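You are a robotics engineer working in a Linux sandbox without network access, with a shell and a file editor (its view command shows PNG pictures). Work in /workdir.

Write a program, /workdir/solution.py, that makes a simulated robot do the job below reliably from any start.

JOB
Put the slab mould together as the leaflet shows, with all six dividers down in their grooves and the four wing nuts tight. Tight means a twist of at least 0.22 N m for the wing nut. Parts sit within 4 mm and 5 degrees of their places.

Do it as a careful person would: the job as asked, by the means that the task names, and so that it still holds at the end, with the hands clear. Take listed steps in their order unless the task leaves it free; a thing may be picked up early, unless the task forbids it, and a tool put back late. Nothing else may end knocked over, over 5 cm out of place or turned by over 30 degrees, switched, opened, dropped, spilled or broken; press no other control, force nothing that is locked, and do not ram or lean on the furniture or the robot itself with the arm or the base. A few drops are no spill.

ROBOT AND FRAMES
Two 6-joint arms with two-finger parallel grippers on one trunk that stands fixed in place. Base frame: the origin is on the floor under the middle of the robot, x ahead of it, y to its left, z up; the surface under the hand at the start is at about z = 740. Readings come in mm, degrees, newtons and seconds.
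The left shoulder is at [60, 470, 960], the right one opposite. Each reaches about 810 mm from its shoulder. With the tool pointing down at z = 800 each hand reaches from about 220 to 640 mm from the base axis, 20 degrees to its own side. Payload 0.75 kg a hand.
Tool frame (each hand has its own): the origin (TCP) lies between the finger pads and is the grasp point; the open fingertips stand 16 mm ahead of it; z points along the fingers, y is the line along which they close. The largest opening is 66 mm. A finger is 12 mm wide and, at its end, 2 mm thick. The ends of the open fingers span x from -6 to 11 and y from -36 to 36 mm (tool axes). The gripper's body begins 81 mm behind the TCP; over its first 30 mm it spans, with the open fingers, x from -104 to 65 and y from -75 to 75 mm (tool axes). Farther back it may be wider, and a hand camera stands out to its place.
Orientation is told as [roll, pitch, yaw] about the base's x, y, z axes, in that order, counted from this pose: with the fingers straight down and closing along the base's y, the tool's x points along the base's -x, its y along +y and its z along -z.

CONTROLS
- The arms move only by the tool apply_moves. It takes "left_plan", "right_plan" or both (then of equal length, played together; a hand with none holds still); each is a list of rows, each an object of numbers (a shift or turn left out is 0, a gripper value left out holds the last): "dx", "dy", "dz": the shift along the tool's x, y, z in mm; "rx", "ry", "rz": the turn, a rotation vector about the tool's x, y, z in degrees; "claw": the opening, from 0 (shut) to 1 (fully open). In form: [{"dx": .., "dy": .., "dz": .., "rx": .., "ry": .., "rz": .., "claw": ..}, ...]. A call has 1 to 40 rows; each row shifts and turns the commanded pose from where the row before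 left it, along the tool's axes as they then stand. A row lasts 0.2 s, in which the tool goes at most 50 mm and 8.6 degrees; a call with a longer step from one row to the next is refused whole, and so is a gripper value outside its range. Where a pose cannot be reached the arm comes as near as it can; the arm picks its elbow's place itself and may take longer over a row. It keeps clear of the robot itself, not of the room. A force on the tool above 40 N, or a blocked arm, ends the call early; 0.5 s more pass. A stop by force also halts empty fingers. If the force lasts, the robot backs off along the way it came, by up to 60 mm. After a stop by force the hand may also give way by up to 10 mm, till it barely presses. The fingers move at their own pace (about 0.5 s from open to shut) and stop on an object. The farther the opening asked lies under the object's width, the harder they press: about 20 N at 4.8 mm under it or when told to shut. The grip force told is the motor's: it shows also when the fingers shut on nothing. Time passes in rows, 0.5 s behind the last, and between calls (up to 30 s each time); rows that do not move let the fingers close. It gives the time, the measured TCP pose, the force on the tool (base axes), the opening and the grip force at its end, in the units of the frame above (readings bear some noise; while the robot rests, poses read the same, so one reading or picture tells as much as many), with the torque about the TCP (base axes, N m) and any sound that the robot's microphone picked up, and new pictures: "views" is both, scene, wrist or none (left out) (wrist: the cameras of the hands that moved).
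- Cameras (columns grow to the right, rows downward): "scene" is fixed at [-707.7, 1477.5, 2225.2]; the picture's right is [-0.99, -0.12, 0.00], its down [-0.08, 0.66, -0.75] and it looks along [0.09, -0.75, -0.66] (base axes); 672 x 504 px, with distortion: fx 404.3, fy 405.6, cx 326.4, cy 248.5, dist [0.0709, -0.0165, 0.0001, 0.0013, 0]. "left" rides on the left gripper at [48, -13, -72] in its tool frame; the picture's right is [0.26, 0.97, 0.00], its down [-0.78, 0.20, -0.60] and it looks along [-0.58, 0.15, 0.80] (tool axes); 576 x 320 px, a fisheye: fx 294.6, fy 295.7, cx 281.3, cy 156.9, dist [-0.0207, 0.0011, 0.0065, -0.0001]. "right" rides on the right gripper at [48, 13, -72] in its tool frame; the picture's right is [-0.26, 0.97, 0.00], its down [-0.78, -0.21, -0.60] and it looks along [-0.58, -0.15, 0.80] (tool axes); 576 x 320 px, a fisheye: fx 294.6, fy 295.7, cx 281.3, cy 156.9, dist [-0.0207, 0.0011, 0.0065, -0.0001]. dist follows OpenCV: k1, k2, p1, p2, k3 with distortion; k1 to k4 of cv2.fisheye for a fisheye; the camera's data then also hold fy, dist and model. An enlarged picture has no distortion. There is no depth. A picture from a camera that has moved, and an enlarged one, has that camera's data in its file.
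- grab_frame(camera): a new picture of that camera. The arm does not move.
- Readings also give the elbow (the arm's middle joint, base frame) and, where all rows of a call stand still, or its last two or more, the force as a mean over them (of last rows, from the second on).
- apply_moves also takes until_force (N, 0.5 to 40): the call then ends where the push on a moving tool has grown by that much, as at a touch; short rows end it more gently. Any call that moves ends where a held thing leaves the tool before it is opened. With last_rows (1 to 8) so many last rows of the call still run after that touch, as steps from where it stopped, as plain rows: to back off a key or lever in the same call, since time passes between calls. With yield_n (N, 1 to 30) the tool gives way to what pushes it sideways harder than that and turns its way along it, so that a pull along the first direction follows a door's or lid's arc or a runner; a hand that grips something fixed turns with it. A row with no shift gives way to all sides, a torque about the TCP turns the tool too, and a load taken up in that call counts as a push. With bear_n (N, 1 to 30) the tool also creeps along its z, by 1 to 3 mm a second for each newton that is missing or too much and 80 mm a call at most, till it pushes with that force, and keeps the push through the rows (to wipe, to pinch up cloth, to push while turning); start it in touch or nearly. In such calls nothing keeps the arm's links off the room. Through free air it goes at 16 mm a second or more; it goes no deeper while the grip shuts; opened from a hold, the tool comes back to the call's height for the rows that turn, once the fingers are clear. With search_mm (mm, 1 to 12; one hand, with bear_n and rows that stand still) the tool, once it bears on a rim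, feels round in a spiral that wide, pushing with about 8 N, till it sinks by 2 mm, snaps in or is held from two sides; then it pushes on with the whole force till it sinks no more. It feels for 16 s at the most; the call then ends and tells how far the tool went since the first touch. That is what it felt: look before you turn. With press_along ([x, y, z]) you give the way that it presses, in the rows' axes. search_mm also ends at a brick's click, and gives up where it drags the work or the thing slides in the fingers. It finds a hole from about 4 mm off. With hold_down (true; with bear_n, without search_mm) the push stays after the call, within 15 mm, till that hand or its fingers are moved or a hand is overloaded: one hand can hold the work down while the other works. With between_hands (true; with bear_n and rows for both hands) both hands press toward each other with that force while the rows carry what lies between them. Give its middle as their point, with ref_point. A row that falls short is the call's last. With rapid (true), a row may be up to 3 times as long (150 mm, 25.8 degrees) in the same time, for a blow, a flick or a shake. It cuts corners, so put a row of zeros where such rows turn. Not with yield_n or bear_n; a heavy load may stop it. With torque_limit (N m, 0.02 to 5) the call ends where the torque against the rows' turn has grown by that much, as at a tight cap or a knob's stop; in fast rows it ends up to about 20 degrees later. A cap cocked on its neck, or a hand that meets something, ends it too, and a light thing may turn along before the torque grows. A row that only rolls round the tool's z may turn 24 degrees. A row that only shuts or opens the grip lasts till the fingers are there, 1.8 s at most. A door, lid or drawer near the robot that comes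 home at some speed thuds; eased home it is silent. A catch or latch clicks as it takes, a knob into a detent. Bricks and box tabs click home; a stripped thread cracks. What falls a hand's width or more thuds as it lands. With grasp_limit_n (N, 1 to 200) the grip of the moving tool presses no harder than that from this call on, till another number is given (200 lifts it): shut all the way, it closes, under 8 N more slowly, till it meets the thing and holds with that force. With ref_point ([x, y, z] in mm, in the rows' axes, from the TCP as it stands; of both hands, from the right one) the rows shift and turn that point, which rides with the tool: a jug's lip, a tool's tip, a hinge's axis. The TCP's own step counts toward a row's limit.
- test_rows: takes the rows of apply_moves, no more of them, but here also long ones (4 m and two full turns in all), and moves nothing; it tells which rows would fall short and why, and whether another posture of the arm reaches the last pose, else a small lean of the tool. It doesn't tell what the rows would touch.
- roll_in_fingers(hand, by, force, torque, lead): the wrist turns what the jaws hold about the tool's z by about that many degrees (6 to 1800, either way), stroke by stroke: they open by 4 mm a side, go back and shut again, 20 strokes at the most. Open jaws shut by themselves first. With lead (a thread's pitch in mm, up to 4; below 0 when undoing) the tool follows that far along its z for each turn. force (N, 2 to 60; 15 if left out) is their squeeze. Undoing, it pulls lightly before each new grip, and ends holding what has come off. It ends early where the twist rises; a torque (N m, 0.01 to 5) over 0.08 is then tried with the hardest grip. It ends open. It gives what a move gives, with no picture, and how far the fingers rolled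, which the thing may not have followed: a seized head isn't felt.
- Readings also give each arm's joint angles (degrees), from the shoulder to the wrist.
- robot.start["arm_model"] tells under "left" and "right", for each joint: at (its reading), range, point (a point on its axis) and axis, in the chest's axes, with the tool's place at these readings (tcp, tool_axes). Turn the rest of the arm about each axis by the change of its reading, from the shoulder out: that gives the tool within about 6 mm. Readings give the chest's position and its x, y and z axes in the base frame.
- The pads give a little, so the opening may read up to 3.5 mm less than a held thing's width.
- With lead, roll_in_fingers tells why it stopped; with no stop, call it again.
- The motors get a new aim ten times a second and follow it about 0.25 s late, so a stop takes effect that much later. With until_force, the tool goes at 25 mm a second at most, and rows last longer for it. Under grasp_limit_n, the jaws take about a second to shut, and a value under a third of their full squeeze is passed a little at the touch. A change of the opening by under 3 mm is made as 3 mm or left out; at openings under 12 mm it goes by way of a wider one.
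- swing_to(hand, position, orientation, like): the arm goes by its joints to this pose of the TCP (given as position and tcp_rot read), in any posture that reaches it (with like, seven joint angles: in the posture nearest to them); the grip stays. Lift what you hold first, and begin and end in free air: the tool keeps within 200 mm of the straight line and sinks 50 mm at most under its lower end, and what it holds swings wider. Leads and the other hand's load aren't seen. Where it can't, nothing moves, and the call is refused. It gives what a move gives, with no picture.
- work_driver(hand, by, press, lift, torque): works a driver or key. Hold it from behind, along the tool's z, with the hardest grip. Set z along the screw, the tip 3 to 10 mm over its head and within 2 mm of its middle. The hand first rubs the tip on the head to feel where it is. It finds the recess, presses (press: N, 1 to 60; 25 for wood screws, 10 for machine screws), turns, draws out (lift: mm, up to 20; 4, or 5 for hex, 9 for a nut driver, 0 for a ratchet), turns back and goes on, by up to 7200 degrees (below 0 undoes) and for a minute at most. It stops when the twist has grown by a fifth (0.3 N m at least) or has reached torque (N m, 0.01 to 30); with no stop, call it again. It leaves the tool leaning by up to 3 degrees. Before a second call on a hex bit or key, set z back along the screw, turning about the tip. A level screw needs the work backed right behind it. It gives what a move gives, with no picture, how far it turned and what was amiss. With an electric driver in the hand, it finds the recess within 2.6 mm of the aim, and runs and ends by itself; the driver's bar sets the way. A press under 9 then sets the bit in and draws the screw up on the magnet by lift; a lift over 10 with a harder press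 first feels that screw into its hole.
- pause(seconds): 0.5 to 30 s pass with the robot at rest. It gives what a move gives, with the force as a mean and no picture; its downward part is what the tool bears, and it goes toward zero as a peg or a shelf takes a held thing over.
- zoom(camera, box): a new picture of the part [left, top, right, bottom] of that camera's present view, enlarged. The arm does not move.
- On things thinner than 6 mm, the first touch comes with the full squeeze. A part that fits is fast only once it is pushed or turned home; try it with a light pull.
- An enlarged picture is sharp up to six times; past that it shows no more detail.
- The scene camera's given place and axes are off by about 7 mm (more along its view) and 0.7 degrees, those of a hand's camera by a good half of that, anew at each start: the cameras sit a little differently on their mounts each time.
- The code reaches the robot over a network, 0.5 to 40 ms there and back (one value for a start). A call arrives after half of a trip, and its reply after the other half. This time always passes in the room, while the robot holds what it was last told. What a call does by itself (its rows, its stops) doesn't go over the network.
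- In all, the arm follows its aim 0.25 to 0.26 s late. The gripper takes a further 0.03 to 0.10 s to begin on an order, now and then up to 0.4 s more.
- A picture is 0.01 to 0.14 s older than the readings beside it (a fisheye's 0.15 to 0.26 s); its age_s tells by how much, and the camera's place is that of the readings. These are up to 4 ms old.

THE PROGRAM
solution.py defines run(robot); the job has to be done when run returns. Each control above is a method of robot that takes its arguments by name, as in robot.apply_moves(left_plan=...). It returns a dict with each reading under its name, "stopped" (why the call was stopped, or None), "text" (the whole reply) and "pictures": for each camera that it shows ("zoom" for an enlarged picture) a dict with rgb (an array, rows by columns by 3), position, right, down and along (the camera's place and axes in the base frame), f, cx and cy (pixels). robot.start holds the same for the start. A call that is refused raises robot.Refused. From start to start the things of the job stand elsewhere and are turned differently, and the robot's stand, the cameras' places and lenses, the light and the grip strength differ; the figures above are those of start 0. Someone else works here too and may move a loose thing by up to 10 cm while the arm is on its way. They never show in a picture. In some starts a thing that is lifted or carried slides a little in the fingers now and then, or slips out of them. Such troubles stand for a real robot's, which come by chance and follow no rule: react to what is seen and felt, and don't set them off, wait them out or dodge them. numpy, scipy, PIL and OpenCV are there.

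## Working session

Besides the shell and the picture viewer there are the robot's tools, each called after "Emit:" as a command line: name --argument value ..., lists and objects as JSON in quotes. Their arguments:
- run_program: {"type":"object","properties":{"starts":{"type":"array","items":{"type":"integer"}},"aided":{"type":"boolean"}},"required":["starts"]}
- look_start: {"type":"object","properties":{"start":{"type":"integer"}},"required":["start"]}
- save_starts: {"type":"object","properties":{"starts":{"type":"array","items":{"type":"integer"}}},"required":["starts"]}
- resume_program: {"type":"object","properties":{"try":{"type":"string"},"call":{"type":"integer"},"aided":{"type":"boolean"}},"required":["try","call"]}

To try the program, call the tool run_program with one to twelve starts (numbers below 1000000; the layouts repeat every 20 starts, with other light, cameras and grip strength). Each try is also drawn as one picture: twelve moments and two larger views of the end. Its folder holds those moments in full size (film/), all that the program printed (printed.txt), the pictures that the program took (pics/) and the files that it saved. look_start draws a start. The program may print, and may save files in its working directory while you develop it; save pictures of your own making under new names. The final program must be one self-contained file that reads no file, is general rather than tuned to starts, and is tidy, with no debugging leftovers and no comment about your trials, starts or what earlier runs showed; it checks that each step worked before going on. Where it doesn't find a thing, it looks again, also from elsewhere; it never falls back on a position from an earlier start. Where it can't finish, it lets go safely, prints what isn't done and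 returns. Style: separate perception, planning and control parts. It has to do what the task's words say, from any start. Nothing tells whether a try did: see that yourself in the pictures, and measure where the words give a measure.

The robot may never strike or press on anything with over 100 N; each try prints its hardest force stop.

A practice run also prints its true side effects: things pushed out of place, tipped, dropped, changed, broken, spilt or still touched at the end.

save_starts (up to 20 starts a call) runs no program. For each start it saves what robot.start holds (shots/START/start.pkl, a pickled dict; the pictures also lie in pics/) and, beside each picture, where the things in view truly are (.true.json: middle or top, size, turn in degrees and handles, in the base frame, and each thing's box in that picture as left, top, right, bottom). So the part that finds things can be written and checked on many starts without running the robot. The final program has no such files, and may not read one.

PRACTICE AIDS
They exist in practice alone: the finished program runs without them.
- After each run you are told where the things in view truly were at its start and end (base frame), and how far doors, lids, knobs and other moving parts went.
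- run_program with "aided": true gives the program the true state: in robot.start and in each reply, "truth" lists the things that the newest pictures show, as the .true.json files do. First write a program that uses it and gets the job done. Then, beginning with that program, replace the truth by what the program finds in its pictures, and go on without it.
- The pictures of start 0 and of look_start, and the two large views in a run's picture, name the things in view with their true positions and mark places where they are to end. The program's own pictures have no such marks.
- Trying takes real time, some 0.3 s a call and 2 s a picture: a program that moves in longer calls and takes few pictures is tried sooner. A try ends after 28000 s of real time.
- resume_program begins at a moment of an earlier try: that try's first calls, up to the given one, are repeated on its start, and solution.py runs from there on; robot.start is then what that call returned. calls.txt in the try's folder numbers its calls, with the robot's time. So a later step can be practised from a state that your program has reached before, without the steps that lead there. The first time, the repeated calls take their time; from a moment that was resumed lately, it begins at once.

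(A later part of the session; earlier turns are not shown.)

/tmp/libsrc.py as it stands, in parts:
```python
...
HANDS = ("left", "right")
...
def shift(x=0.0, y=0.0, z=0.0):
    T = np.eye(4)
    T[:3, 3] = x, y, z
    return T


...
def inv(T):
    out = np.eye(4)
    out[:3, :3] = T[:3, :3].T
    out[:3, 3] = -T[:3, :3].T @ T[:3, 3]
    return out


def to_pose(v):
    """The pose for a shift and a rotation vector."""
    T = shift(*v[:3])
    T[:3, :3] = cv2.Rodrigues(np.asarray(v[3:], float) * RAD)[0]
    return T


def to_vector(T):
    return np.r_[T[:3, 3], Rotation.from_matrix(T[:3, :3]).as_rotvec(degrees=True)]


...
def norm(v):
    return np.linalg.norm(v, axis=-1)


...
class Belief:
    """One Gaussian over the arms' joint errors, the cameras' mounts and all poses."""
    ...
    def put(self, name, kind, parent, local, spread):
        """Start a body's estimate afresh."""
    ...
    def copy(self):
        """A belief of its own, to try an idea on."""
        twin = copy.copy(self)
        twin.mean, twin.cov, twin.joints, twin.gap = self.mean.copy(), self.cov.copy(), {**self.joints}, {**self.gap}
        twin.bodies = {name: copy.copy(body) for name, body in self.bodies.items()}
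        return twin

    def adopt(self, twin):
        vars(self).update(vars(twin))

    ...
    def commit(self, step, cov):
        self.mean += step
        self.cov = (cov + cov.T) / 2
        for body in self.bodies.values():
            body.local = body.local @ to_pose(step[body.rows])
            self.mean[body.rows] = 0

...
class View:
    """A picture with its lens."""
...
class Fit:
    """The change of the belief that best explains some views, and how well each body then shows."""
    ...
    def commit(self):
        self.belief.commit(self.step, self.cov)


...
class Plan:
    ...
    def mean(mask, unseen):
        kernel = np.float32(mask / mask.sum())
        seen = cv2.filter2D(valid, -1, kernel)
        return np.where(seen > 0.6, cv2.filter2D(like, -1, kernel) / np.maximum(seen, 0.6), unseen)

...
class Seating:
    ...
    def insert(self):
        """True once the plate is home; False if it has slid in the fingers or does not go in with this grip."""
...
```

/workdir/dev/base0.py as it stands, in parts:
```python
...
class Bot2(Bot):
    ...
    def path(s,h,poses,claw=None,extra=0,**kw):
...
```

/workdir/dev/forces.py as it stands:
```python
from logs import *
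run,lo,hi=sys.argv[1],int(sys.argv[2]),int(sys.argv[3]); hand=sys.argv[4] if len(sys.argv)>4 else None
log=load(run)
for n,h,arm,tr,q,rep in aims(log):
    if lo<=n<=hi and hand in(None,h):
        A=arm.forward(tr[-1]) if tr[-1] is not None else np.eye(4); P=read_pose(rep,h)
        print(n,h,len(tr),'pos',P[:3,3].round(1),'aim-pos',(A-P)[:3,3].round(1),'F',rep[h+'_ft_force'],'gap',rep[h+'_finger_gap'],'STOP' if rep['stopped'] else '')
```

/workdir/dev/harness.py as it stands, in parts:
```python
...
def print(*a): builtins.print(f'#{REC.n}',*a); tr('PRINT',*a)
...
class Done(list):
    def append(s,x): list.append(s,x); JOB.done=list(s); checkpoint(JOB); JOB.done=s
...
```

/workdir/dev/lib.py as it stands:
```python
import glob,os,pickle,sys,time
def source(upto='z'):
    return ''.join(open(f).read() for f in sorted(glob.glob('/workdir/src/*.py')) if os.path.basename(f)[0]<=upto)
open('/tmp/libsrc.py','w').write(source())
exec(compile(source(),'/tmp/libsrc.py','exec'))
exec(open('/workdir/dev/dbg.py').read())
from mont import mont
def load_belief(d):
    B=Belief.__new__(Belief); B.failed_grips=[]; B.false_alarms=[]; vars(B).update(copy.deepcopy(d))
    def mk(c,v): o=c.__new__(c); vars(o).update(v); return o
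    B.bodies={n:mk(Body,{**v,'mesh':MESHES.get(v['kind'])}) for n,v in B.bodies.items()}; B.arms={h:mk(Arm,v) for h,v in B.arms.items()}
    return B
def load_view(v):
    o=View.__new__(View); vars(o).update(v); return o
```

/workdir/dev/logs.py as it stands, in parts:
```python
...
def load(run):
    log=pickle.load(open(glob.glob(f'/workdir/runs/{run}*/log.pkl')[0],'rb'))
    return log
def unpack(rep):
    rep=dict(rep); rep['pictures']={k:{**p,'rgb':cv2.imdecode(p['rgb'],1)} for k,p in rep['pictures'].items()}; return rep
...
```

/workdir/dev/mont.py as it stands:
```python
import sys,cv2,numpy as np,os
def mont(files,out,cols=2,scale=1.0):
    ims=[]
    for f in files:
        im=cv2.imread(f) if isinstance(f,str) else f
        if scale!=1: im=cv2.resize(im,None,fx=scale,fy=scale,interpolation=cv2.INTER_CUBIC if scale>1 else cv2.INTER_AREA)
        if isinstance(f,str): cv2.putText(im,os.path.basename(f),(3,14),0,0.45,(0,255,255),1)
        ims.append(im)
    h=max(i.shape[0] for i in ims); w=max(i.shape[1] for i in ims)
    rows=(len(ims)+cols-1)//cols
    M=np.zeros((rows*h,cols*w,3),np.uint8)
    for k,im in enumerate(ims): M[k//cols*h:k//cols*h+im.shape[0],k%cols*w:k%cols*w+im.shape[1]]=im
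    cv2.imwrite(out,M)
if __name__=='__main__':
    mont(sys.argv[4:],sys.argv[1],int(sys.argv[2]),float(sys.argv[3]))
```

```bash
cd /workdir; python3 dev/mont.py /tmp/m1.jpg 2 1 runs/034_start221/o0000_0.jpg runs/034_start221/o0007_0.jpg runs/034_start221/o0009_0.jpg runs/034_start221/o0093_0.jpg; ls runs/034_start221 | grep -E "^o0(09|1[01])"| tr '\n' ' '
cat > /tmp/mounts.py <<'E'
import sys; sys.path.insert(0,'/workdir/dev')
from logs import *
import re
for d in sorted(glob.glob('/workdir/runs/03[024]_start*')):
    cks=sorted(glob.glob(d+'/ck*.pkl'),key=lambda f:int(re.findall(r'ck(\d+)',f)[0]))
    out=[]
    for f in (cks[0],cks[-1]):
        B=load_belief(pickle.load(open(f,'rb'))[0])
        out.append([B.bodies[h+' camera'].local[:3,3].round(1) for h in HANDS])
    print(d[-12:],*out[0],'|',*(np.array(out[1])-out[0]).round(1))
E
python3 /tmp/mounts.py
```

```text
o0092_0.jpg o0093_0.jpg o0108_0.jpg o0109_0.jpg o0114_0.jpg o0115_0.jpg 030_start120 [ 52.3 -12.9 -76.4] [ 44.3  14.2 -70. ] | [-0.2 -0.1 -0.2] [-0.1  0.2 -0.3]
030_start122 [ 44.7 -12.6 -75.2] [ 44.8  12.2 -68.7] | [ 0.   0.2 -0.5] [-0.1 -0.2 -0.2]
030_start123 [ 47.4  -7.1 -63.2] [ 47.3  14.  -66.6] | [ 0.1  0.4 -0.2] [ 0.  -0.1 -0.3]
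030_start126 [ 47.5 -12.4 -66.7] [ 49.1  12.7 -71.3] | [ 0.1  0.3 -0.3] [-0.1  0.2 -0.4]
030_start130 [ 48.4 -10.2 -69.5] [ 45.8  12.8 -70.3] | [ 0.   0.  -0.1] [-0.1  0.3 -0.4]
030_start132 [ 50.1 -16.4 -73.1] [ 49.1  12.5 -73.7] | [-0.3 -0.2  0. ] [-0.1  0.3 -0.2]
030_start135 [ 49.3 -16.2 -71.5] [ 48.6  13.6 -70.6] | [ 0.   0.  -0.3] [-0.1 -0.1 -0.3]
030_start137 [ 51.3 -12.9 -73.5] [ 48.7  12.8 -77.1] | [-0.1  0.5 -0.3] [ 0.   0.  -0.5]
030_start138 [ 48.3 -13.5 -77.1] [ 51.    9.2 -71.9] | [-0.2  0.3 -0.6] [-0.1  0.5 -0.4]
030_start139 [ 44.  -15.2 -76.6] [ 51.   10.9 -74.2] | [-0.2  0.  -0.1] [-0.1  0.1 -0.3]
030_start143 [ 46.8 -14.3 -77.9] [ 45.9  12.2 -64.4] | [ 0.   0.2 -0.2] [ 0.   0.  -0.4]
030_start146 [ 47.5  -9.1 -70. ] [ 45.   11.4 -76.3] | [ 0.   0.3 -0.2] [-0.2  0.2 -0.5]
032_start200 [ 46.8 -14.7 -77.6] [ 51.2  11.7 -76. ] | [-0.4  0.  -0.1] [-0.2  0.3 -0.3]
032_start201 [ 54.5 -13.  -80.6] [ 50.9  11.  -73.4] | [-0.1  0.4  0.1] [ 0.  -0.1 -0.3]
032_start202 [ 55.1 -12.3 -79.6] [ 45.5  14.8 -76.9] | [ 0.   0.2 -0.2] [ 0.  -0.2 -0.2]
032_start203 [ 42.5 -15.3 -64.2] [ 45.3  10.3 -71.5] | [ 0.1  0.4 -0.6] [-0.1  0.  -0.3]
032_start204 [ 46.8 -11.9 -73.2] [ 50.   16.4 -75.9] | [ 0.   0.1 -0.4] [ 0.1 -0.2 -0.2]
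032_start205 [ 51.  -16.8 -78.2] [ 44.5  14.9 -67. ] | [-0.1  0.1 -0.4] [ 0.  -0.1 -0.3]
032_start206 [ 40.2 -12.1 -66. ] [ 45.5  13.8 -73.5] | [ 0.2  0.3 -0.3] [-0.1  0.3 -0.3]
032_start207 [ 44.3 -13.4 -76.5] [ 43.   15.4 -66. ] | [-0.2  0.2 -0.1] [-0.2 -0.2 -0.2]
032_start208 [ 47.7 -13.4 -73.7] [ 52.7  14.8 -73.9] | [ 0.   0.  -0.4] [ 0.   0.  -0.1]
032_start209 [ 50.4 -16.1 -73.4] [ 48.6  14.3 -68.8] | [ 0.2  0.5 -0.2] [ 0.1 -0.5 -0.6]
032_start210 [ 49.6 -16.6 -79.1] [ 49.4   9.6 -69.7] | [ 0.   0.  -0.1] [-0.1  0.7 -0.5]
032_start211 [ 48.9 -11.7 -73.8] [ 42.5  15.2 -68.9] | [ 0.2  0.4 -0.5] [-0.1  0.1 -0.3]
034_start212 [ 49.4 -14.2 -64.6] [ 56.2  13.3 -74.1] | [ 0.  -0.1 -0.2] [-0.2  0.6 -0.6]
034_start213 [ 50.1 -13.2 -77.7] [ 47.4  16.1 -80.7] | [ 0.   0.3 -0.3] [ 0.2  0.  -0.6]
034_start214 [ 44.6 -13.7 -72.1] [ 51.9  12.7 -75.5] | [ 0.   0.3 -0.3] [-0.1  0.1 -0.4]
034_start215 [ 52.7 -16.5 -74.1] [ 46.6  12.4 -76.4] | [ 0.1  0.  -0.5] [-0.1  0.  -0.4]
034_start216 [ 46.4  -8.2 -74.3] [ 50.6  12.4 -69.3] | [0.  0.3 0. ] [ 0.  -0.3 -0.5]
034_start217 [ 48.4 -15.  -76.9] [ 52.3  14.3 -76.9] | [ 0.1  0.2 -0.2] [ 0.   0.  -0.5]
034_start218 [ 52.1  -8.3 -75.2] [ 49.1  13.8 -74.2] | [-0.3  0.  -0.1] [-0.2  0.2 -0.3]
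034_start219 [ 44.  -10.6 -68.2] [ 44.7  10.8 -68.8] | [-0.3  0.  -0.2] [-0.1  0.1 -0.3]
034_start221 [ 42.4  -8.9 -68.7] [ 47.2  13.2 -71. ] | [-1.4 -1.2  4.7] [-0.1  0.1 -0.4]
034_start224 [ 48.9 -11.4 -73.2] [ 46.6  16.7 -65.5] | [ 0.1  0.1 -0.4] [ 0.  -0.1  0. ]
034_start226 [ 50.4 -14.6 -76.1] [ 53.9  11.9 -77.6] | [ 0.4  0.4 -0.6] [-0.1  0.2 -0.4]
034_start229 [ 51.6 -11.6 -76.5] [ 50.   14.7 -74.3] | [ 0.1  0.4 -0.4] [ 0.1 -0.2 -0.3]
```

View /tmp/m1.jpg

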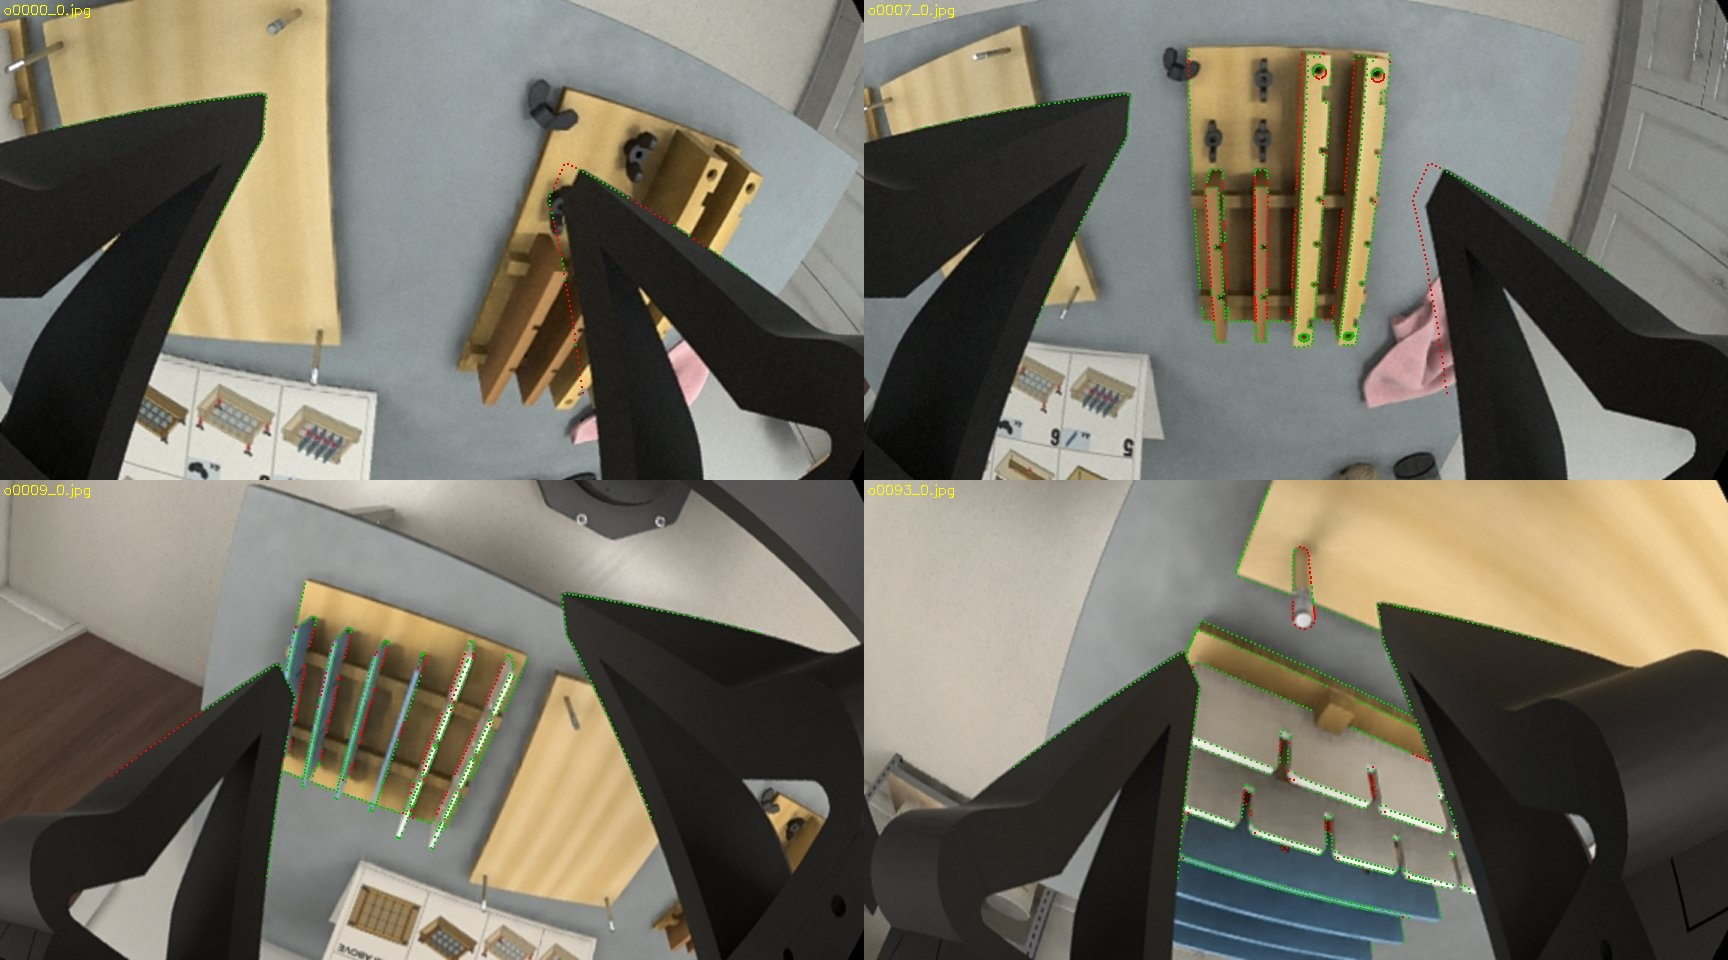

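```bash
cd /workdir; cat dev/lib.py; cat > /tmp/cal.py <<'E'
import sys; sys.path.insert(0,'/workdir/dev')
from logs import *
import re,os
data=[]
for d in sorted(glob.glob('/workdir/runs/0[23]*_start*')):
    cks=sorted(glob.glob(d+'/ck*.pkl'),key=lambda f:int(re.findall(r'ck(\d+)',f)[0]))
    if len(cks)<5 or not os.path.exists(d+'/log.pkl') or not os.path.exists(d+'/o0000_0.jpg'): continue
    log=pickle.load(open(d+'/log.pkl','rb'))
    B=load_belief(pickle.load(open(cks[-1],'rb'))[0])
    pics={h:[r['pictures'][h] for n,kw,r in log[:45] if n=='grab_frame' and kw['camera']==h][:4] for h in HANDS}
    data.append((d[-12:],log[0][2],pics,{h:B.bodies[h+' camera'].local for h in HANDS}))
    del log
pickle.dump(data,open('/tmp/cal.pkl','wb')); print(len(data))
errs=[]
for name,st,pics,final in data:
    st=unpack(st); B=Belief(st); out=[]
    for h in HANDS:
        errs.append(to_vector(inv(B.bodies[h+' camera'].local)@final[h]))
        f=Fit(B,[View(st['pictures'][h],h)],[h+' finger+',h+' finger-']); f.commit()
        out.append((norm((B.bodies[h+' camera'].local-final[h])[:3,3]).round(1),[(c,round(s,2)) for c,s in f.seen.values()],round(f.surprise)))
    print(name,*out)
print(np.std(errs,0),np.mean(errs,0))
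E
python3 /tmp/cal.py 2>&1 | sed 's/np.float64//g'
```

```text
import glob,os,pickle,sys,time
def source(upto='z'):
    return ''.join(open(f).read() for f in sorted(glob.glob('/workdir/src/*.py')) if os.path.basename(f)[0]<=upto)
open('/tmp/libsrc.py','w').write(source())
exec(compile(source(),'/tmp/libsrc.py','exec'))
exec(open('/workdir/dev/dbg.py').read())
from mont import mont
def load_belief(d):
    B=Belief.__new__(Belief); B.failed_grips=[]; B.false_alarms=[]; vars(B).update(copy.deepcopy(d))
    def mk(c,v): o=c.__new__(c); vars(o).update(v); return o
    B.bodies={n:mk(Body,{**v,'mesh':MESHES.get(v['kind'])}) for n,v in B.bodies.items()}; B.arms={h:mk(Arm,v) for h,v in B.arms.items()}
    return B
def load_view(v):
    o=View.__new__(View); vars(o).update(v); return o
77
s/025_start1 ((0.2), [(42, 1.0), (43, 0.6)], 8) ((0.2), [(50, 0.98), (43, 0.98)], 4)
s/025_start2 ((0.3), [(53, 1.0), (45, 0.62)], 5) ((0.6), [(45, 1.0), (43, 0.98)], 3)
s/025_start3 ((0.3), [(46, 1.0), (43, 0.7)], 1) ((0.6), [(48, 1.0), (43, 1.0)], 2)
s/025_start4 ((0.6), [(39, 1.0), (43, 0.98)], 0) ((0.1), [(48, 1.0), (43, 0.93)], 2)
s/025_start5 ((0.3), [(43, 1.0), (43, 0.72)], 7) ((0.6), [(50, 1.0), (43, 1.0)], 3)
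/027_start10 ((0.1), [(50, 1.0), (43, 0.77)], 5) ((0.4), [(56, 1.0), (48, 0.96)], 11)
/027_start11 ((0.4), [(49, 1.0), (43, 0.63)], 2) ((0.6), [(53, 1.0), (45, 0.96)], 4)
/027_start12 ((0.5), [(49, 1.0), (43, 0.77)], 2) ((0.3), [(54, 1.0), (44, 0.89)], 5)
/027_start13 ((0.4), [(47, 1.0), (43, 0.53)], 1) ((0.4), [(45, 1.0), (43, 1.0)], 2)
/027_start14 ((0.2), [(53, 1.0), (44, 0.84)], 9) ((0.8), [(42, 1.0), (43, 0.98)], 11)
/027_start16 ((0.3), [(42, 1.0), (43, 0.81)], 14) ((0.7), [(42, 1.0), (43, 1.0)], 6)
/027_start17 ((0.3), [(46, 1.0), (43, 0.67)], 3) ((0.6), [(45, 1.0), (43, 1.0)], 1)
s/027_start3 ((0.3), [(46, 1.0), (43, 0.7)], 1) ((0.7), [(48, 1.0), (43, 1.0)], 2)
s/027_start6 ((0.3), [(47, 1.0), (43, 0.72)], 3) ((0.4), [(46, 1.0), (43, 0.98)], 3)
s/027_start7 ((0.3), [(49, 1.0), (43, 0.79)], 2) ((0.6), [(45, 1.0), (43, 0.95)], 4)
s/027_start8 ((0.4), [(54, 1.0), (44, 0.75)], 6) ((0.3), [(47, 1.0), (43, 1.0)], 1)
s/027_start9 ((0.4), [(44, 1.0), (43, 0.81)], 5) ((0.4), [(49, 1.0), (43, 1.0)], 3)
/028_start10 ((0.2), [(50, 1.0), (43, 0.77)], 5) ((0.4), [(56, 1.0), (48, 0.96)], 11)
/028_start11 ((0.4), [(49, 1.0), (43, 0.63)], 2) ((0.6), [(53, 1.0), (45, 0.96)], 4)
/028_start12 ((0.3), [(49, 1.0), (43, 0.77)], 2) ((0.3), [(54, 1.0), (44, 0.89)], 5)
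/028_start40 ((0.2), [(46, 1.0), (43, 0.81)], 3) ((0.8), [(45, 1.0), (43, 0.91)], 1)
/028_start41 ((0.7), [(44, 1.0), (43, 0.74)], 4) ((0.3), [(42, 1.0), (43, 1.0)], 11)
/028_start42 ((0.4), [(58, 1.0), (46, 0.67)], 12) ((0.7), [(43, 1.0), (43, 1.0)], 4)
/028_start44 ((0.6), [(51, 0.98), (43, 0.81)], 4) ((0.3), [(51, 1.0), (43, 1.0)], 3)
/028_start45 ((0.4), [(45, 1.0), (43, 0.79)], 2) ((0.4), [(48, 1.0), (43, 0.95)], 2)
/028_start55 ((0.4), [(42, 1.0), (43, 0.77)], 10) ((0.6), [(47, 1.0), (43, 0.88)], 4)
/028_start57 ((0.2), [(54, 1.0), (45, 0.73)], 6) ((0.5), [(46, 1.0), (43, 0.88)], 2)
/028_start58 ((0.4), [(48, 1.0), (43, 0.81)], 1) ((0.5), [(44, 0.93), (43, 0.98)], 7)
/028_start59 ((0.4), [(46, 1.0), (43, 0.56)], 1) ((0.6), [(50, 1.0), (45, 0.96)], 7)
029_start101 ((0.4), [(45, 1.0), (43, 0.67)], 4) ((0.5), [(51, 1.0), (43, 1.0)], 7)
029_start103 ((0.5), [(42, 1.0), (43, 0.88)], 14) ((1.7), [(45, 0.84), (43, 1.0)], 8)
029_start104 ((0.7), [(45, 1.0), (43, 0.86)], 6) ((0.7), [(45, 0.98), (43, 1.0)], 3)
029_start105 ((0.5), [(45, 1.0), (43, 0.72)], 2) ((0.7), [(45, 1.0), (43, 1.0)], 2)
029_start106 ((0.9), [(45, 1.0), (43, 0.74)], 2) ((0.7), [(50, 1.0), (43, 0.95)], 3)
029_start107 ((0.3), [(49, 1.0), (43, 0.79)], 3) ((0.8), [(45, 1.0), (43, 1.0)], 3)
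029_start108 ((0.7), [(47, 1.0), (43, 0.72)], 1) ((0.3), [(42, 0.98), (43, 1.0)], 7)
029_start109 ((0.3), [(44, 1.0), (43, 0.72)], 4) ((1.0), [(42, 1.0), (43, 1.0)], 7)
029_start111 ((0.6), [(43, 1.0), (43, 0.84)], 8) ((0.2), [(46, 1.0), (43, 1.0)], 3)
029_start113 ((0.6), [(54, 1.0), (47, 0.72)], 10) ((1.1), [(46, 1.0), (43, 0.98)], 1)
029_start114 ((0.6), [(46, 1.0), (43, 0.77)], 3) ((0.5), [(43, 1.0), (43, 0.91)], 3)
029_start116 ((0.2), [(49, 1.0), (43, 0.72)], 4) ((0.8), [(46, 1.0), (43, 1.0)], 2)
030_start120 ((0.2), [(44, 1.0), (43, 0.79)], 5) ((0.4), [(51, 1.0), (43, 0.95)], 4)
030_start122 ((0.5), [(46, 1.0), (43, 0.77)], 5) ((0.2), [(52, 1.0), (44, 0.91)], 5)
030_start123 ((0.5), [(55, 1.0), (48, 0.75)], 14) ((0.5), [(53, 1.0), (43, 1.0)], 5)
030_start126 ((0.5), [(53, 1.0), (44, 0.84)], 5) ((0.7), [(47, 1.0), (43, 1.0)], 1)
030_start130 ((0.2), [(48, 1.0), (43, 0.7)], 2) ((0.4), [(49, 1.0), (43, 1.0)], 3)
030_start132 ((0.5), [(46, 1.0), (43, 0.93)], 3) ((0.3), [(45, 1.0), (43, 0.98)], 3)
030_start135 ((0.7), [(46, 1.0), (43, 0.86)], 3) ((0.3), [(48, 1.0), (43, 0.98)], 1)
030_start137 ((0.3), [(45, 1.0), (43, 0.84)], 1) ((1.0), [(44, 1.0), (43, 0.93)], 4)
030_start138 ((0.4), [(44, 1.0), (43, 0.67)], 4) ((0.5), [(46, 1.0), (43, 1.0)], 2)
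030_start139 ((0.5), [(45, 1.0), (43, 0.74)], 5) ((0.5), [(45, 1.0), (43, 1.0)], 3)
030_start143 ((0.3), [(43, 1.0), (43, 0.79)], 5) ((0.6), [(56, 1.0), (46, 1.0)], 10)
030_start146 ((0.9), [(48, 1.0), (44, 0.75)], 2) ((0.6), [(45, 1.0), (43, 0.91)], 4)
032_start200 ((0.2), [(43, 1.0), (43, 0.77)], 6) ((0.4), [(44, 1.0), (43, 1.0)], 3)
032_start201 ((0.4), [(42, 1.0), (43, 0.74)], 15) ((0.4), [(45, 1.0), (43, 0.98)], 3)
032_start202 ((0.3), [(42, 1.0), (43, 0.79)], 12) ((0.3), [(45, 0.96), (43, 1.0)], 8)
032_start203 ((0.4), [(57, 1.0), (46, 0.78)], 12) ((0.4), [(49, 1.0), (43, 1.0)], 4)
032_start204 ((0.4), [(46, 1.0), (43, 0.7)], 1) ((0.5), [(44, 1.0), (43, 1.0)], 5)
032_start205 ((0.4), [(42, 1.0), (43, 0.65)], 6) ((0.3), [(54, 1.0), (43, 0.95)], 6)
032_start206 ((0.5), [(57, 1.0), (47, 0.72)], 13) ((0.3), [(47, 1.0), (43, 0.93)], 2)
032_start207 ((0.4), [(45, 1.0), (43, 0.67)], 4) ((0.4), [(56, 1.0), (44, 0.98)], 9)
032_start208 ((0.7), [(46, 0.98), (43, 0.79)], 1) ((0.3), [(45, 1.0), (43, 1.0)], 2)
032_start209 ((0.1), [(45, 1.0), (43, 0.79)], 3) ((0.6), [(50, 1.0), (43, 1.0)], 7)
032_start210 ((0.2), [(42, 1.0), (43, 0.74)], 7) ((0.5), [(47, 1.0), (43, 0.95)], 3)
032_start211 ((0.6), [(46, 1.0), (43, 0.77)], 2) ((0.3), [(54, 1.0), (43, 1.0)], 9)
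034_start212 ((0.4), [(53, 1.0), (43, 0.58)], 7) ((0.6), [(44, 1.0), (43, 0.98)], 8)
034_start213 ((0.7), [(44, 1.0), (43, 0.81)], 4) ((1.0), [(42, 1.0), (43, 0.95)], 8)
034_start214 ((0.3), [(49, 1.0), (43, 0.74)], 3) ((0.5), [(44, 1.0), (43, 0.91)], 3)
034_start215 ((0.6), [(45, 1.0), (43, 0.72)], 4) ((0.5), [(45, 1.0), (43, 0.98)], 2)
034_start216 ((0.4), [(46, 1.0), (43, 0.81)], 6) ((0.4), [(47, 1.0), (43, 1.0)], 5)
034_start217 ((0.4), [(43, 1.0), (43, 0.65)], 3) ((0.3), [(43, 1.0), (43, 1.0)], 7)
034_start218 ((0.5), [(44, 1.0), (43, 0.79)], 5) ((0.1), [(45, 1.0), (43, 0.88)], 4)
034_start219 ((0.2), [(53, 1.0), (45, 0.8)], 7) ((0.4), [(52, 1.0), (45, 0.96)], 4)
034_start221 ((5.2), [(53, 1.0), (46, 0.5)], 13) ((0.6), [(48, 1.0), (43, 1.0)], 2)
034_start224 ((0.3), [(46, 1.0), (43, 0.88)], 5) ((0.3), [(54, 1.0), (43, 1.0)], 11)
034_start226 ((0.7), [(44, 1.0), (43, 0.84)], 3) ((0.3), [(43, 1.0), (43, 0.98)], 6)
034_start229 ((0.6), [(44, 1.0), (43, 0.77)], 7) ((0.2), [(45, 1.0), (43, 0.98)], 2)
[2.38 2.45 4.71 0.26 0.23 0.29] [ 0.1   0.13 -0.17 -0.1   0.01 -0.02]
```

```bash
cd /workdir; cat > /tmp/cal2.py <<'E'
import sys; sys.path.insert(0,'/workdir/dev')
from logs import *
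data=pickle.load(open('/tmp/cal.pkl','rb'))
rng=np.random.default_rng(1)
S=np.array([2.4,2.45,4.7,.26,.25,.29])
res={}
t0=time.time()
for name,st,pics,final in data[::2]+[d for d in data if '221' in d[0]]*3:
    st=unpack(st); B0=Belief(st)
    for h in HANDS:
        V=[View(st['pictures'][h],h)]+[View({**p,'rgb':cv2.imdecode(p['rgb'],1)},h) for p in pics[h][:2]]
        for rep in range(3):
            M=final[h]@to_pose(rng.normal(size=6)*S*1.4)
            for key,(spread,n,tries) in {'old':((3,3,3,.4,.4,.4),1,60),'sp':((3,3,5.5,.4,.4,.4),1,60),'sp300':((3,3,5.5,.4,.4,.4),1,300),'two':((3,3,5.5,.4,.4,.4),2,60),'two300':((3,3,5.5,.4,.4,.4),2,300)}.items():
                B=B0.copy(); B.put(h+' camera','camera',h,M,spread)
                f=Fit(B,V[:n],[h+' finger+',h+' finger-'],tries); f.commit()
                res.setdefault(key,[]).append((norm((B.bodies[h+' camera'].local-final[h])[:3,3]),min(s for c,s in f.seen.values())))
for k,r in res.items():
    r=np.array(r); print(k,len(r),'bad',(r[:,0]>1.5).sum(),r[r[:,0]>1.5].round(2).tolist(),'median',np.median(r[:,0]).round(2),'share 2%',np.percentile(r[:,1],2).round(2))
print(time.time()-t0)
E
python3 /tmp/cal2.py
```

```text
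old 252 bad 29 [[6.85, 0.05], [19.18, 0.21], [11.98, 0.05], [12.31, 0.33], [12.95, 0.23], [6.98, 0.28], [12.05, 0.07], [10.3, 0.0], [12.83, 0.05], [5.8, 1.0], [1.88, 0.84], [1.8, 0.84], [20.59, 0.35], [14.43, 0.85], [6.5, 0.51], [14.21, 0.12], [8.56, 0.86], [20.08, 0.8], [10.03, 0.28], [6.28, 0.02], [14.37, 0.49], [10.27, 0.3], [3.56, 0.46], [7.29, 0.42], [8.15, 0.72], [13.9, 0.41], [15.1, 0.12], [5.32, 0.19], [8.4, 0.89]] median 0.58 share 2% 0.07
sp 252 bad 11 [[10.45, 0.07], [19.2, 0.23], [9.73, 0.57], [5.81, 1.0], [1.89, 0.84], [1.78, 0.84], [6.06, 0.43], [14.24, 0.12], [14.48, 0.8], [6.23, 0.02], [3.89, 0.48]] median 0.56 share 2% 0.48
sp300 252 bad 9 [[19.2, 0.23], [9.73, 0.57], [5.81, 1.0], [1.89, 0.84], [1.78, 0.84], [6.06, 0.43], [14.25, 0.12], [8.44, 0.89], [8.03, 0.81]] median 0.56 share 2% 0.54
two 252 bad 9 [[7.57, 0.88], [20.22, 0.1], [11.7, 0.05], [9.98, 0.62], [5.68, 0.87], [5.73, 0.86], [5.72, 0.86], [14.03, 0.1], [14.86, 0.61]] median 0.56 share 2% 0.72
two300 252 bad 7 [[7.57, 0.88], [20.18, 0.09], [9.98, 0.62], [5.68, 0.87], [5.73, 0.86], [5.72, 0.86], [14.16, 0.09]] median 0.56 share 2% 0.72
48.63951086997986
```

```bash
cd /workdir; cat > /tmp/cal3.py <<'E'
import sys; sys.path.insert(0,'/workdir/dev')
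from logs import *
data=pickle.load(open('/tmp/cal.pkl','rb'))
rng=np.random.default_rng(1)
S=np.array([2.4,2.45,4.7,.26,.25,.29])
res={}
t0=time.time()
def calib(B,h,V,offs,spread):
    fingers=[h+' finger+',h+' finger-']; fits=[]
    for o in offs:
        twin=B.copy(); twin.put(h+' camera','camera',h,B.bodies[h+' camera'].local@shift(*o),spread)
        fits.append(Fit(twin,V,fingers))
    f=max(fits,key=lambda f:sum(s for c,s in f.seen.values())); f.commit(); B.adopt(f.belief); return f
cube=[(0,0,0),*itertools.product((-3,3),(-3,3),(-7,7))]
cube3=list(itertools.product((0,-4,4),(0,-4,4),(0,-8,8)))
for name,st,pics,final in data[::2]+[d for d in data if '221' in d[0]]*3:
    st=unpack(st); B0=Belief(st)
    for h in HANDS:
        V=[View(st['pictures'][h],h)]+[View({**p,'rgb':cv2.imdecode(p['rgb'],1)},h) for p in pics[h][:2]]
        for rep in range(3):
            M=final[h]@to_pose(rng.normal(size=6)*S*1.4)
            for key,(n,offs) in {'cube1':(1,cube),'cube2':(2,cube)}.items():
                B=B0.copy(); B.put(h+' camera','camera',h,M,np.zeros(6))
                f=calib(B,h,V[:n],offs,(3,3,4,.4,.4,.4))
                e=norm((B.bodies[h+' camera'].local-final[h])[:3,3])
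                res.setdefault(key,[]).append((e,min(s for c,s in f.seen.values())))
                if e>1.5: print(key,name,h,to_vector(inv(final[h])@M).round(1),to_vector(inv(final[h])@B.bodies[h+' camera'].local).round(1),f.seen.values())
for k,r in res.items():
    r=np.array(r); print(k,len(r),'bad',(r[:,0]>1.5).sum(),'median',np.median(r[:,0]).round(2),'share 2%',np.percentile(r[:,1],2).round(2))
print(time.time()-t0)
E
python3 /tmp/cal3.py
```

```text
cube1 /027_start13 left [ 2.8 -2.  -6.9 -0.3 -0.1  0.7] [ 3.3 -2.1  7.6 -0.3 -0.4  1.2] dict_values([(56, 0.875), (48, 0.6458333333333334)])
cube1 029_start103 right [-0.2  0.8 -4.8  0.3  0.4  0.4] [ 0.9  1.4 -5.6  0.1  0.2  0.8] dict_values([(43, 1.0), (42, 1.0)])
cube2 029_start103 right [-0.2  0.8 -4.8  0.3  0.4  0.4] [ 1.3  1.3 -5.4  0.   0.1  0.8] dict_values([(86, 0.872093023255814), (84, 0.9880952380952381)])
cube1 029_start103 right [-1.8  0.3 -1.1  0.7  0.1 -0.8] [ 1.1  1.7 -5.6  0.2  0.1  0.7] dict_values([(43, 1.0), (42, 1.0)])
cube2 029_start103 right [-1.8  0.3 -1.1  0.7  0.1 -0.8] [ 1.4  1.4 -5.3  0.1 -0.   0.8] dict_values([(86, 0.8604651162790697), (84, 0.9880952380952381)])
cube1 029_start103 right [ 1.3  6.5  4.5  0.3  0.  -0.8] [ 1.3  1.6 -5.5  0.2  0.   0.7] dict_values([(43, 1.0), (42, 1.0)])
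cube2 029_start103 right [ 1.3  6.5  4.5  0.3  0.  -0.8] [ 1.5  1.3 -5.3  0.1 -0.1  0.8] dict_values([(86, 0.8604651162790697), (84, 0.9880952380952381)])
cube2 029_start113 right [-11.9  -6.9  -3.5   0.1  -0.2  -0.4] [-3.5 -2.2  7.5 -0.4  0.7 -1.1] dict_values([(90, 0.8777777777777778), (106, 0.6981132075471698)])
cube1 252 bad 4 median 0.56 share 2% 0.63
cube2 252 bad 4 median 0.56 share 2% 0.72
146.7458038330078
```

```bash
cd /workdir; for d in runs/029_* runs/030_* runs/032_* runs/034_*; do grep -v "   fit" $d/trace.txt | awk -v d=${d:5} '/== take/{if(t)print d,t,"->",r; t=$7" "$9" "$11; r="ok"} /PRINT/{if(t&&r=="ok"){r=$0}} /right_nut|on stud/{if(t)print d,t,"->",r; t=""}' ; done | awk '{k=$2; n[k]++; if($6!="ok"){print; b[k]++}} END{for(k in n)print k,n[k],b[k]}' | cut -c1-170 | grep -v "034_start217"
```

```text
029_start108 hub 0 0 -> #843 PRINT wing nut 3: the nut #2 is not where it was
029_start111 hub 0 0 -> #728 PRINT wing nut 2: the nut #1 is not where it was
029_start113 hub 0 0 -> #481 PRINT wing nut 1: the nut #0 is not where it was
029_start113 hub 0 1 -> #717 PRINT wing nut 3: the nut #2 is not where it was
030_start120 hub 0 0 -> #812 PRINT wing nut 3: the nut #2 is not where it was
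030_start122 wing 90 7 -> #541 PRINT standing the nuts up: the nut #3 has slipped out of the hand
030_start122 hub 0 0 -> #879 PRINT wing nut 3: the nut #2 has slipped in the right hand
030_start132 tips 46 44 -> #588 PRINT standing the nuts up: the left hand met something on its way down
032_start200 hub 0 0 -> #832 PRINT wing nut 4: the nut #3 is not where it was
032_start201 hub 0 1 -> #563 PRINT wing nut 1: the nut #0 is not where it was
032_start204 hub 0 0 -> #861 PRINT wing nut 3: the nut #2 is not where it was
032_start205 tips 58 32 -> #530 PRINT standing the nuts up: the left hand did not get hold of the nut #1
032_start205 hub 0 0 -> #594 PRINT wing nut 1: the nut #0 is not where it was
032_start205 hub 0 1 -> #814 PRINT wing nut 3: the nut #2 is not where it was
032_start205 hub 0 1 -> #912 PRINT wing nut 4: the nut #3 is not where it was
032_start211 hub 0 2 -> #573 PRINT wing nut 1: the nut #0 is not where it was
034_start212 tips 46 44 -> #625 PRINT standing the nuts up: the left hand met something on its way down
034_start212 tips 50 40 -> #643 PRINT standing the nuts up: the left hand met something on its way down
034_start212 tips 46 44 -> #658 PRINT standing the nuts up: the left hand met something on its way down
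034_start212 tips 50 40 -> #673 PRINT standing the nuts up: the left hand met something on its way down
034_start215 hub 0 0 -> #594 PRINT wing nut 2: the nut #1 is not where it was
034_start216 hub 0 1 -> #731 PRINT wing nut 2: the nut #1 is not where it was
034_start218 hub 0 1 -> #619 PRINT wing nut 2: the nut #1 is not where it was
034_start221 wing 90 19 -> #59 PRINT gathering the nuts: the left hand did not get hold of the nut #2
034_start224 wing 90 15 -> #586 PRINT standing the nuts up: the nut #3 has slipped out of the hand
034_start224 hub 0 1 -> #862 PRINT wing nut 3: the nut #2 is not where it was
tips 73 6
hub 274 31
wing 33 3
```

```bash
cd /workdir; grep -v "   fit" runs/034_start212/trace.txt | awk -F'[# ]' '$2>=590 && $2<=740' | cut -c1-200
```

```text
#592 stayed 3.4 [1.1, 4.2, -0.5]
#593 sight True nut #3 [466.6 521.7 751.9] tilt 77 yaw -2 roll -0  in tool [ 1.4 -0.9 13.2] gap 53.8
#596 stayed 1.9 [-1.5, 3.8, 0.4]
#599 sight True nut #3 [464.  513.9 777.4] tilt 77 yaw -4 roll -0  in tool [ 0.6  0.2 14. ] gap 39.0
#599 set down [346. 441. 751.] tilt 5 lean 44
#602 sight True nut #3 [345.9 445.6 794. ] tilt 5 yaw -90 roll 0  in tool [ 0.7  0.2 13.9] gap 39.0
#608 spot [346. 441. 763.] nut #3 [346.8 440.6 761.9] tilt 0 yaw 91 roll -0 
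#608 right_nut True nut #3
#611 sight True nut #1 [395.3 492.2 760. ] tilt 90 yaw -121 roll -16  in tool [-55.    6.3 124.1] gap 65.9
#614 sight True nut #1 [395.1 492.  759.4] tilt 90 yaw -121 roll -16  in tool [-61.2  10.5 117.1] gap 65.9
#614 == take left nut #1 tips askew 46 lean 44
#617 sight True nut #1 [393.4 491.7 759.1] tilt 90 yaw -119 roll -16  in tool [-27.2   3.1  45.9] gap 54.0
#624 stayed 5.3 [0.2, 0.6, -4.1]
#625 PRINT standing the nuts up: the left hand met something on its way down
#625 CHECKPOINT trouble ['short 3'] t 931.8
#629 sight True nut #1 [395.1 491.5 759.4] tilt 90 yaw -121 roll -16  in tool [-60.7  15.7 116.4] gap 65.9
#632 sight True nut #1 [394.1 491.7 759.1] tilt 90 yaw -121 roll -15  in tool [-59.9  13.7 118.8] gap 65.9
#632 == take left nut #1 tips askew 50 lean 40
#635 sight True nut #1 [394.4 491.5 759. ] tilt 89 yaw -121 roll -15  in tool [26.1 -1.1 47.1] gap 54.0
#642 stayed 6.8 [0.9, 0.3, -2.9]
#643 PRINT standing the nuts up: the left hand met something on its way down
#643 CHECKPOINT trouble ['short 3'] t 963.9
#647 sight True nut #1 [394.9 491.5 759.9] tilt 90 yaw -120 roll -16  in tool [-59.4  12.3 119.7] gap 65.9
#650 sight True nut #1 [394.9 491.2 758.8] tilt 90 yaw -120 roll -15  in tool [-61.8  10.5 117.5] gap 65.9
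#650 == take left nut #1 tips askew 46 lean 44
#653 sight True nut #1 [394.3 490.6 759. ] tilt 90 yaw -120 roll -16  in tool [-23.5   2.7  43.2] gap 54.0
#657 stayed 4.6 [3.0, -0.3, -1.3]
#658 PRINT standing the nuts up: the left hand met something on its way down
#658 CHECKPOINT trouble ['short 3'] t 989.8
#662 sight True nut #1 [395.  490.9 759.7] tilt 90 yaw -120 roll -16  in tool [-61.7  14.2 116.9] gap 65.9
#665 sight True nut #1 [394.9 490.7 759. ] tilt 90 yaw -120 roll -15  in tool [-60.6  10.8 118.5] gap 65.9
#665 == take left nut #1 tips askew 50 lean 40
#668 sight True nut #1 [395.  491.  759.2] tilt 90 yaw -120 roll -15  in tool [25.  -1.9 45.8] gap 54.0
#672 stayed 5.0 [2.1, 1.8, -3.6]
#673 PRINT standing the nuts up: the left hand met something on its way down
#673 CHECKPOINT trouble ['short 3'] t 1020.3
#677 sight True nut #1 [395.  491.3 760.6] tilt 90 yaw -120 roll -16  in tool [-61.4  12.3 116.5] gap 65.9
#680 sight True nut #1 [394.8 490.8 759. ] tilt 89 yaw -120 roll -16  in tool [-63.7  10.7 118.1] gap 65.9
#680 == take left nut #1 tips askew 65 lean 24
#683 sight True nut #1 [394.4 490.4 759.6] tilt 89 yaw -120 roll -15  in tool [-11.8   2.1  53.9] gap 54.0
#689 stayed 2.9 [3.9, 0.2, -1.0]
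#690 sight True nut #1 [394.5 490.2 759.5] tilt 90 yaw -120 roll -16  in tool [ 9.2 -4.1 12.2] gap 54.1
#692 stayed 0.9 [-1.9, -0.6, -0.7]
#695 sight True nut #1 [394.7 489.5 787.6] tilt 90 yaw -120 roll -16  in tool [ 6.2  0.2 11.7] gap 38.6
#695 set down [403. 492. 753.] tilt 21 lean 44
#699 sight True nut #1 [399.8 486.4 787.1] tilt 21 yaw -43 roll -6  in tool [ 6.   0.2 12.1] gap 38.6
#706 spot [401. 488. 766.] nut #1 [404.5 492.1 761.9] tilt 0 yaw 132 roll 0 
#706 right_nut True nut #1
#706 CHECKPOINT  ['standing the nuts up'] t 1070.3
#706 == take left nut #0 hub askew 0 lean 1
#709 sight True nut #0 [397.  397.2 762.2] tilt 1 yaw -4 roll -1  in tool [-3.5  1.4 56.6] gap 37.6
#715 sight True nut #0 [397.  397.1 762.2] tilt 1 yaw -3 roll -1  in tool [ 0.3 -0.   5.9] gap 37.6
#720 sight True nut #0 [396.  395.3 792.3] tilt 1 yaw -2 roll -1  in tool [0.5 0.3 4.8] gap 16.0
#720 set down [275.  24. 808.] tilt 0 lean 0
#724 sight True nut #0 [276.6  22.8 849.6] tilt 1 yaw -89 roll -0  in tool [0.6 0.2 4.6] gap 16.0
#731 spot [275.  25. 820.] nut #0 [274.7  24.4 819.9] tilt 0 yaw 91 roll -0 
#731 == take right nut #0 hub askew 0 lean 0
#735 sight True nut #0 [274.2  25.3 819.8] tilt 0 yaw 91 roll -0  in tool [-2.7  0.  44.7] gap 38.0
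#740 sight True nut #0 [274.3  25.5 820. ] tilt 0 yaw 91 roll -0  in tool [ 1.  -1.3  4.3] gap 38.2
```

```bash
cd /workdir/dev; python3 forces.py 034_start212 615 626 left;  python3 forces.py 034_start212 633 644 left; python3 forces.py 034_start212 651 659 left; cd ..; python3 dev/mont.py /tmp/m1.jpg 2 1 runs/034_start212/o0616_0.jpg runs/034_start212/o0617_0.jpg runs/034_start212/o0634_0.jpg runs/034_start212/o0690_0.jpg; grep -v "   fit" runs/034_start224/trace.txt | awk -F'[# ]' '$2>=570 && $2<=600' | cut -c1-200;  grep -v "   fit" runs/030_start122/trace.txt | awk -F'[# ]' '$2>=525 && $2<=550' | cut -c1-200
```

```text
615 left 19 pos [374.7 469.5 807.1] aim-pos [ 0.8 -0.  -2.6] F [1.1, -0.6, 2.5] gap 54.0 
618 left 3 pos [372.8 461.2 785.5] aim-pos [ 1.2 -1.2 -1.8] F [1.9, 1.4, 2.4] gap 54.0 
619 left 2 pos [368.8 461.2 783.3] aim-pos [6.9 4.  0.5] F [-2.9, -2.1, 1.3] gap 54.0 
620 left 5 pos [373.3 461.4 763.6] aim-pos [ 3.9  2.3 -3.5] F [-6.5, -0.2, 13.6] gap 53.6 
621 left 2 pos [372.6 460.7 764. ] aim-pos [ 0.1 -1.8  1. ] F [2.7, 1.3, -1.7] gap 54.1 
622 left 2 pos [369.1 459.3 764.1] aim-pos [1.8 1.7 1.6] F [2.6, 0.8, -3.5] gap 54.0 
623 left 2 pos [369.3 459.8 764.3] aim-pos [ 5.1  3.1 -2.3] F [-5.2, -0.9, 9.3] gap 53.8 
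624 left 2 pos [371.6 461.9 764.1] aim-pos [ 4.9 -0.   3.8] F [0.2, 0.6, -4.1] gap 54.0 
625 left 5 pos [369.5 461.3 784.2] aim-pos [ 3.6 -0.3  3.6] F [1.7, 0.0, -4.5] gap 54.0 
626 left 10 pos [367.3 466.3 842.4] aim-pos [9.1 3.1 5. ] F [-1.1, -0.9, -4.1] gap 54.0 
633 left 21 pos [376.7 469.3 808.7] aim-pos [-0.   0.7 -1.6] F [1.2, 0.5, 2.1] gap 54.0 
636 left 2 pos [376.9 464.4 791.2] aim-pos [ 0.7 -1.1 -1.3] F [0.8, 0.4, 2.1] gap 54.0 
637 left 2 pos [373.3 463.3 787.3] aim-pos [4.7 4.2 0.8] F [-2.1, -1.2, 0.5] gap 54.0 
638 left 5 pos [375.6 462.7 767.5] aim-pos [ 3.3  2.5 -3.1] F [-6.7, 0.4, 14.0] gap 53.6 
639 left 2 pos [373.1 462.4 767.9] aim-pos [5.1 2.7 2.7] F [0.1, 0.2, 0.0] gap 54.1 
640 left 2 pos [370.9 461.  768.2] aim-pos [ 1.1 -1.8  1.4] F [2.3, 1.7, -1.8] gap 54.1 
641 left 2 pos [371.7 460.4 767.9] aim-pos [ 3.9 -0.3 -1.7] F [-6.0, 0.4, 10.3] gap 53.8 
642 left 2 pos [371.7 460.5 768.1] aim-pos [4.2 1.2 3.3] F [0.9, 0.3, -2.9] gap 54.0 
643 left 5 pos [372.5 463.9 786.2] aim-pos [2.6 2.5 3.9] F [2.4, -1.0, -4.2] gap 54.0 
644 left 10 pos [370.3 471.9 842.3] aim-pos [9.5 2.5 8.2] F [-0.2, 0.0, -3.1] gap 54.0 
651 left 19 pos [373.  469.1 803.1] aim-pos [ 0.2  0.1 -0.4] F [1.1, -1.0, 2.7] gap 54.0 
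654 left 2 pos [372.9 462.1 787.3] aim-pos [-1.3 -1.3 -0.5] F [2.1, 0.8, 1.5] gap 54.0 
655 left 2 pos [367.3 463.6 785.2] aim-pos [-1.1 -0.  -1. ] F [1.5, 0.5, 1.2] gap 54.0 
656 left 5 pos [369.9 459.3 764. ] aim-pos [ 2.   0.6 -2.9] F [-6.2, 0.1, 12.0] gap 53.8 
657 left 2 pos [368.  460.  764.5] aim-pos [-0.2  3.   1.3] F [3.0, -0.3, -1.3] gap 54.0 
658 left 5 pos [364.6 463.2 783.3] aim-pos [2.8 1.9 2.5] F [2.1, 1.0, -4.0] gap 54.0 
659 left 10 pos [363.8 469.6 839. ] aim-pos [8.  4.4 6.3] F [0.2, -0.3, -3.1] gap 54.0 
#570 sight True nut #3 [521.4 376.  752.6] tilt 75 yaw 174 roll -1  in tool [-59.7  22.3 108.8] gap 65.6
#573 sight True nut #3 [521.4 375.7 751.5] tilt 75 yaw 174 roll -1  in tool [-57.9  18.  112.9] gap 65.6
#573 == take left nut #3 wing askew 90 lean 15
#576 sight True nut #3 [521.2 375.2 752.7] tilt 75 yaw 174 roll -2  in tool [-14.6   2.5  53.2] gap 37.6
#579 sight True nut #3 [521.4 375.4 752.2] tilt 75 yaw 174 roll -3  in tool [-12.5   1.9   9.4] gap 37.6
#582 sight True nut #3 [517.2 380.8 777.9] tilt 72 yaw 166 roll 1  in tool [-14.8   0.2   9.7] gap 19.0
#582 set down [379. 484. 758.] tilt 88 lean 4
#585 sight True nut #3 [378.  471.9 792.9] tilt 88 yaw -8 roll 2  in tool [-15.2   0.3  10.1] gap 18.9
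#586 !! apply_moves: ['stopped in row 6 (left hand): the held thing left the tool; the commanded pose is now the measured one']
#586 PRINT standing the nuts up: the nut #3 has slipped out of the hand
#586 CHECKPOINT trouble ['short 3'] t 977.6
#591 spot [380. 464. 758.] nut #3 [380.9 461.8 762.9] tilt 92 yaw -49 roll 16 
#594 sight True nut #3 [379.5 461.6 759.9] tilt 91 yaw -48 roll 15  in tool [-60.7  21.3 111.4] gap 66.0
#597 sight True nut #3 [379.2 461.5 758.7] tilt 90 yaw -48 roll 16  in tool [-58.4  16.4 109.2] gap 66.0
#597 == take left nut #3 tips askew 58 lean 32
#600 sight True nut #3 [379.  461.2 758.6] tilt 90 yaw -48 roll 16  in tool [24.2  1.2 48.8] gap 54.1
#525 sight True nut #3 [311.6 310.4 750.5] tilt 83 yaw 98 roll 22  in tool [-64.6  14.3 105. ] gap 65.5
#525 == take left nut #3 wing askew 90 lean 7
#528 sight True nut #3 [311.8 309.9 750.8] tilt 83 yaw 98 roll 22  in tool [-10.5  -4.3  60.4] gap 37.4
#533 stayed 1.8 [0.6, -0.6, 0.5]
#534 sight True nut #3 [311.7 309.9 750.6] tilt 83 yaw 98 roll 22  in tool [-10.9  -3.3  18.5] gap 37.4
#537 stayed 2.8 [2.7, -3.5, -0.6]
#540 sight True nut #3 [312.1 310.1 776.5] tilt 82 yaw -76 roll -21  in tool [-13.   -0.4  19.3] gap 19.2
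#540 set down [373. 430. 758.] tilt 90 lean 20
#541 !! apply_moves: ['stopped in row 16 (left hand): the held thing left the tool; the commanded pose is now the measured one']
#541 PRINT standing the nuts up: the nut #3 has slipped out of the hand
#541 CHECKPOINT trouble ['short 3'] t 772.2
#546 spot [328. 402. 758.] nut #3 [330.3 407.7 759.9] tilt 113 yaw -140 roll 3 
#549 sight True nut #3 [329.5 409.1 761.3] tilt 117 yaw -141 roll 2  in tool [-65.6  17.  108.1] gap 66.0
```

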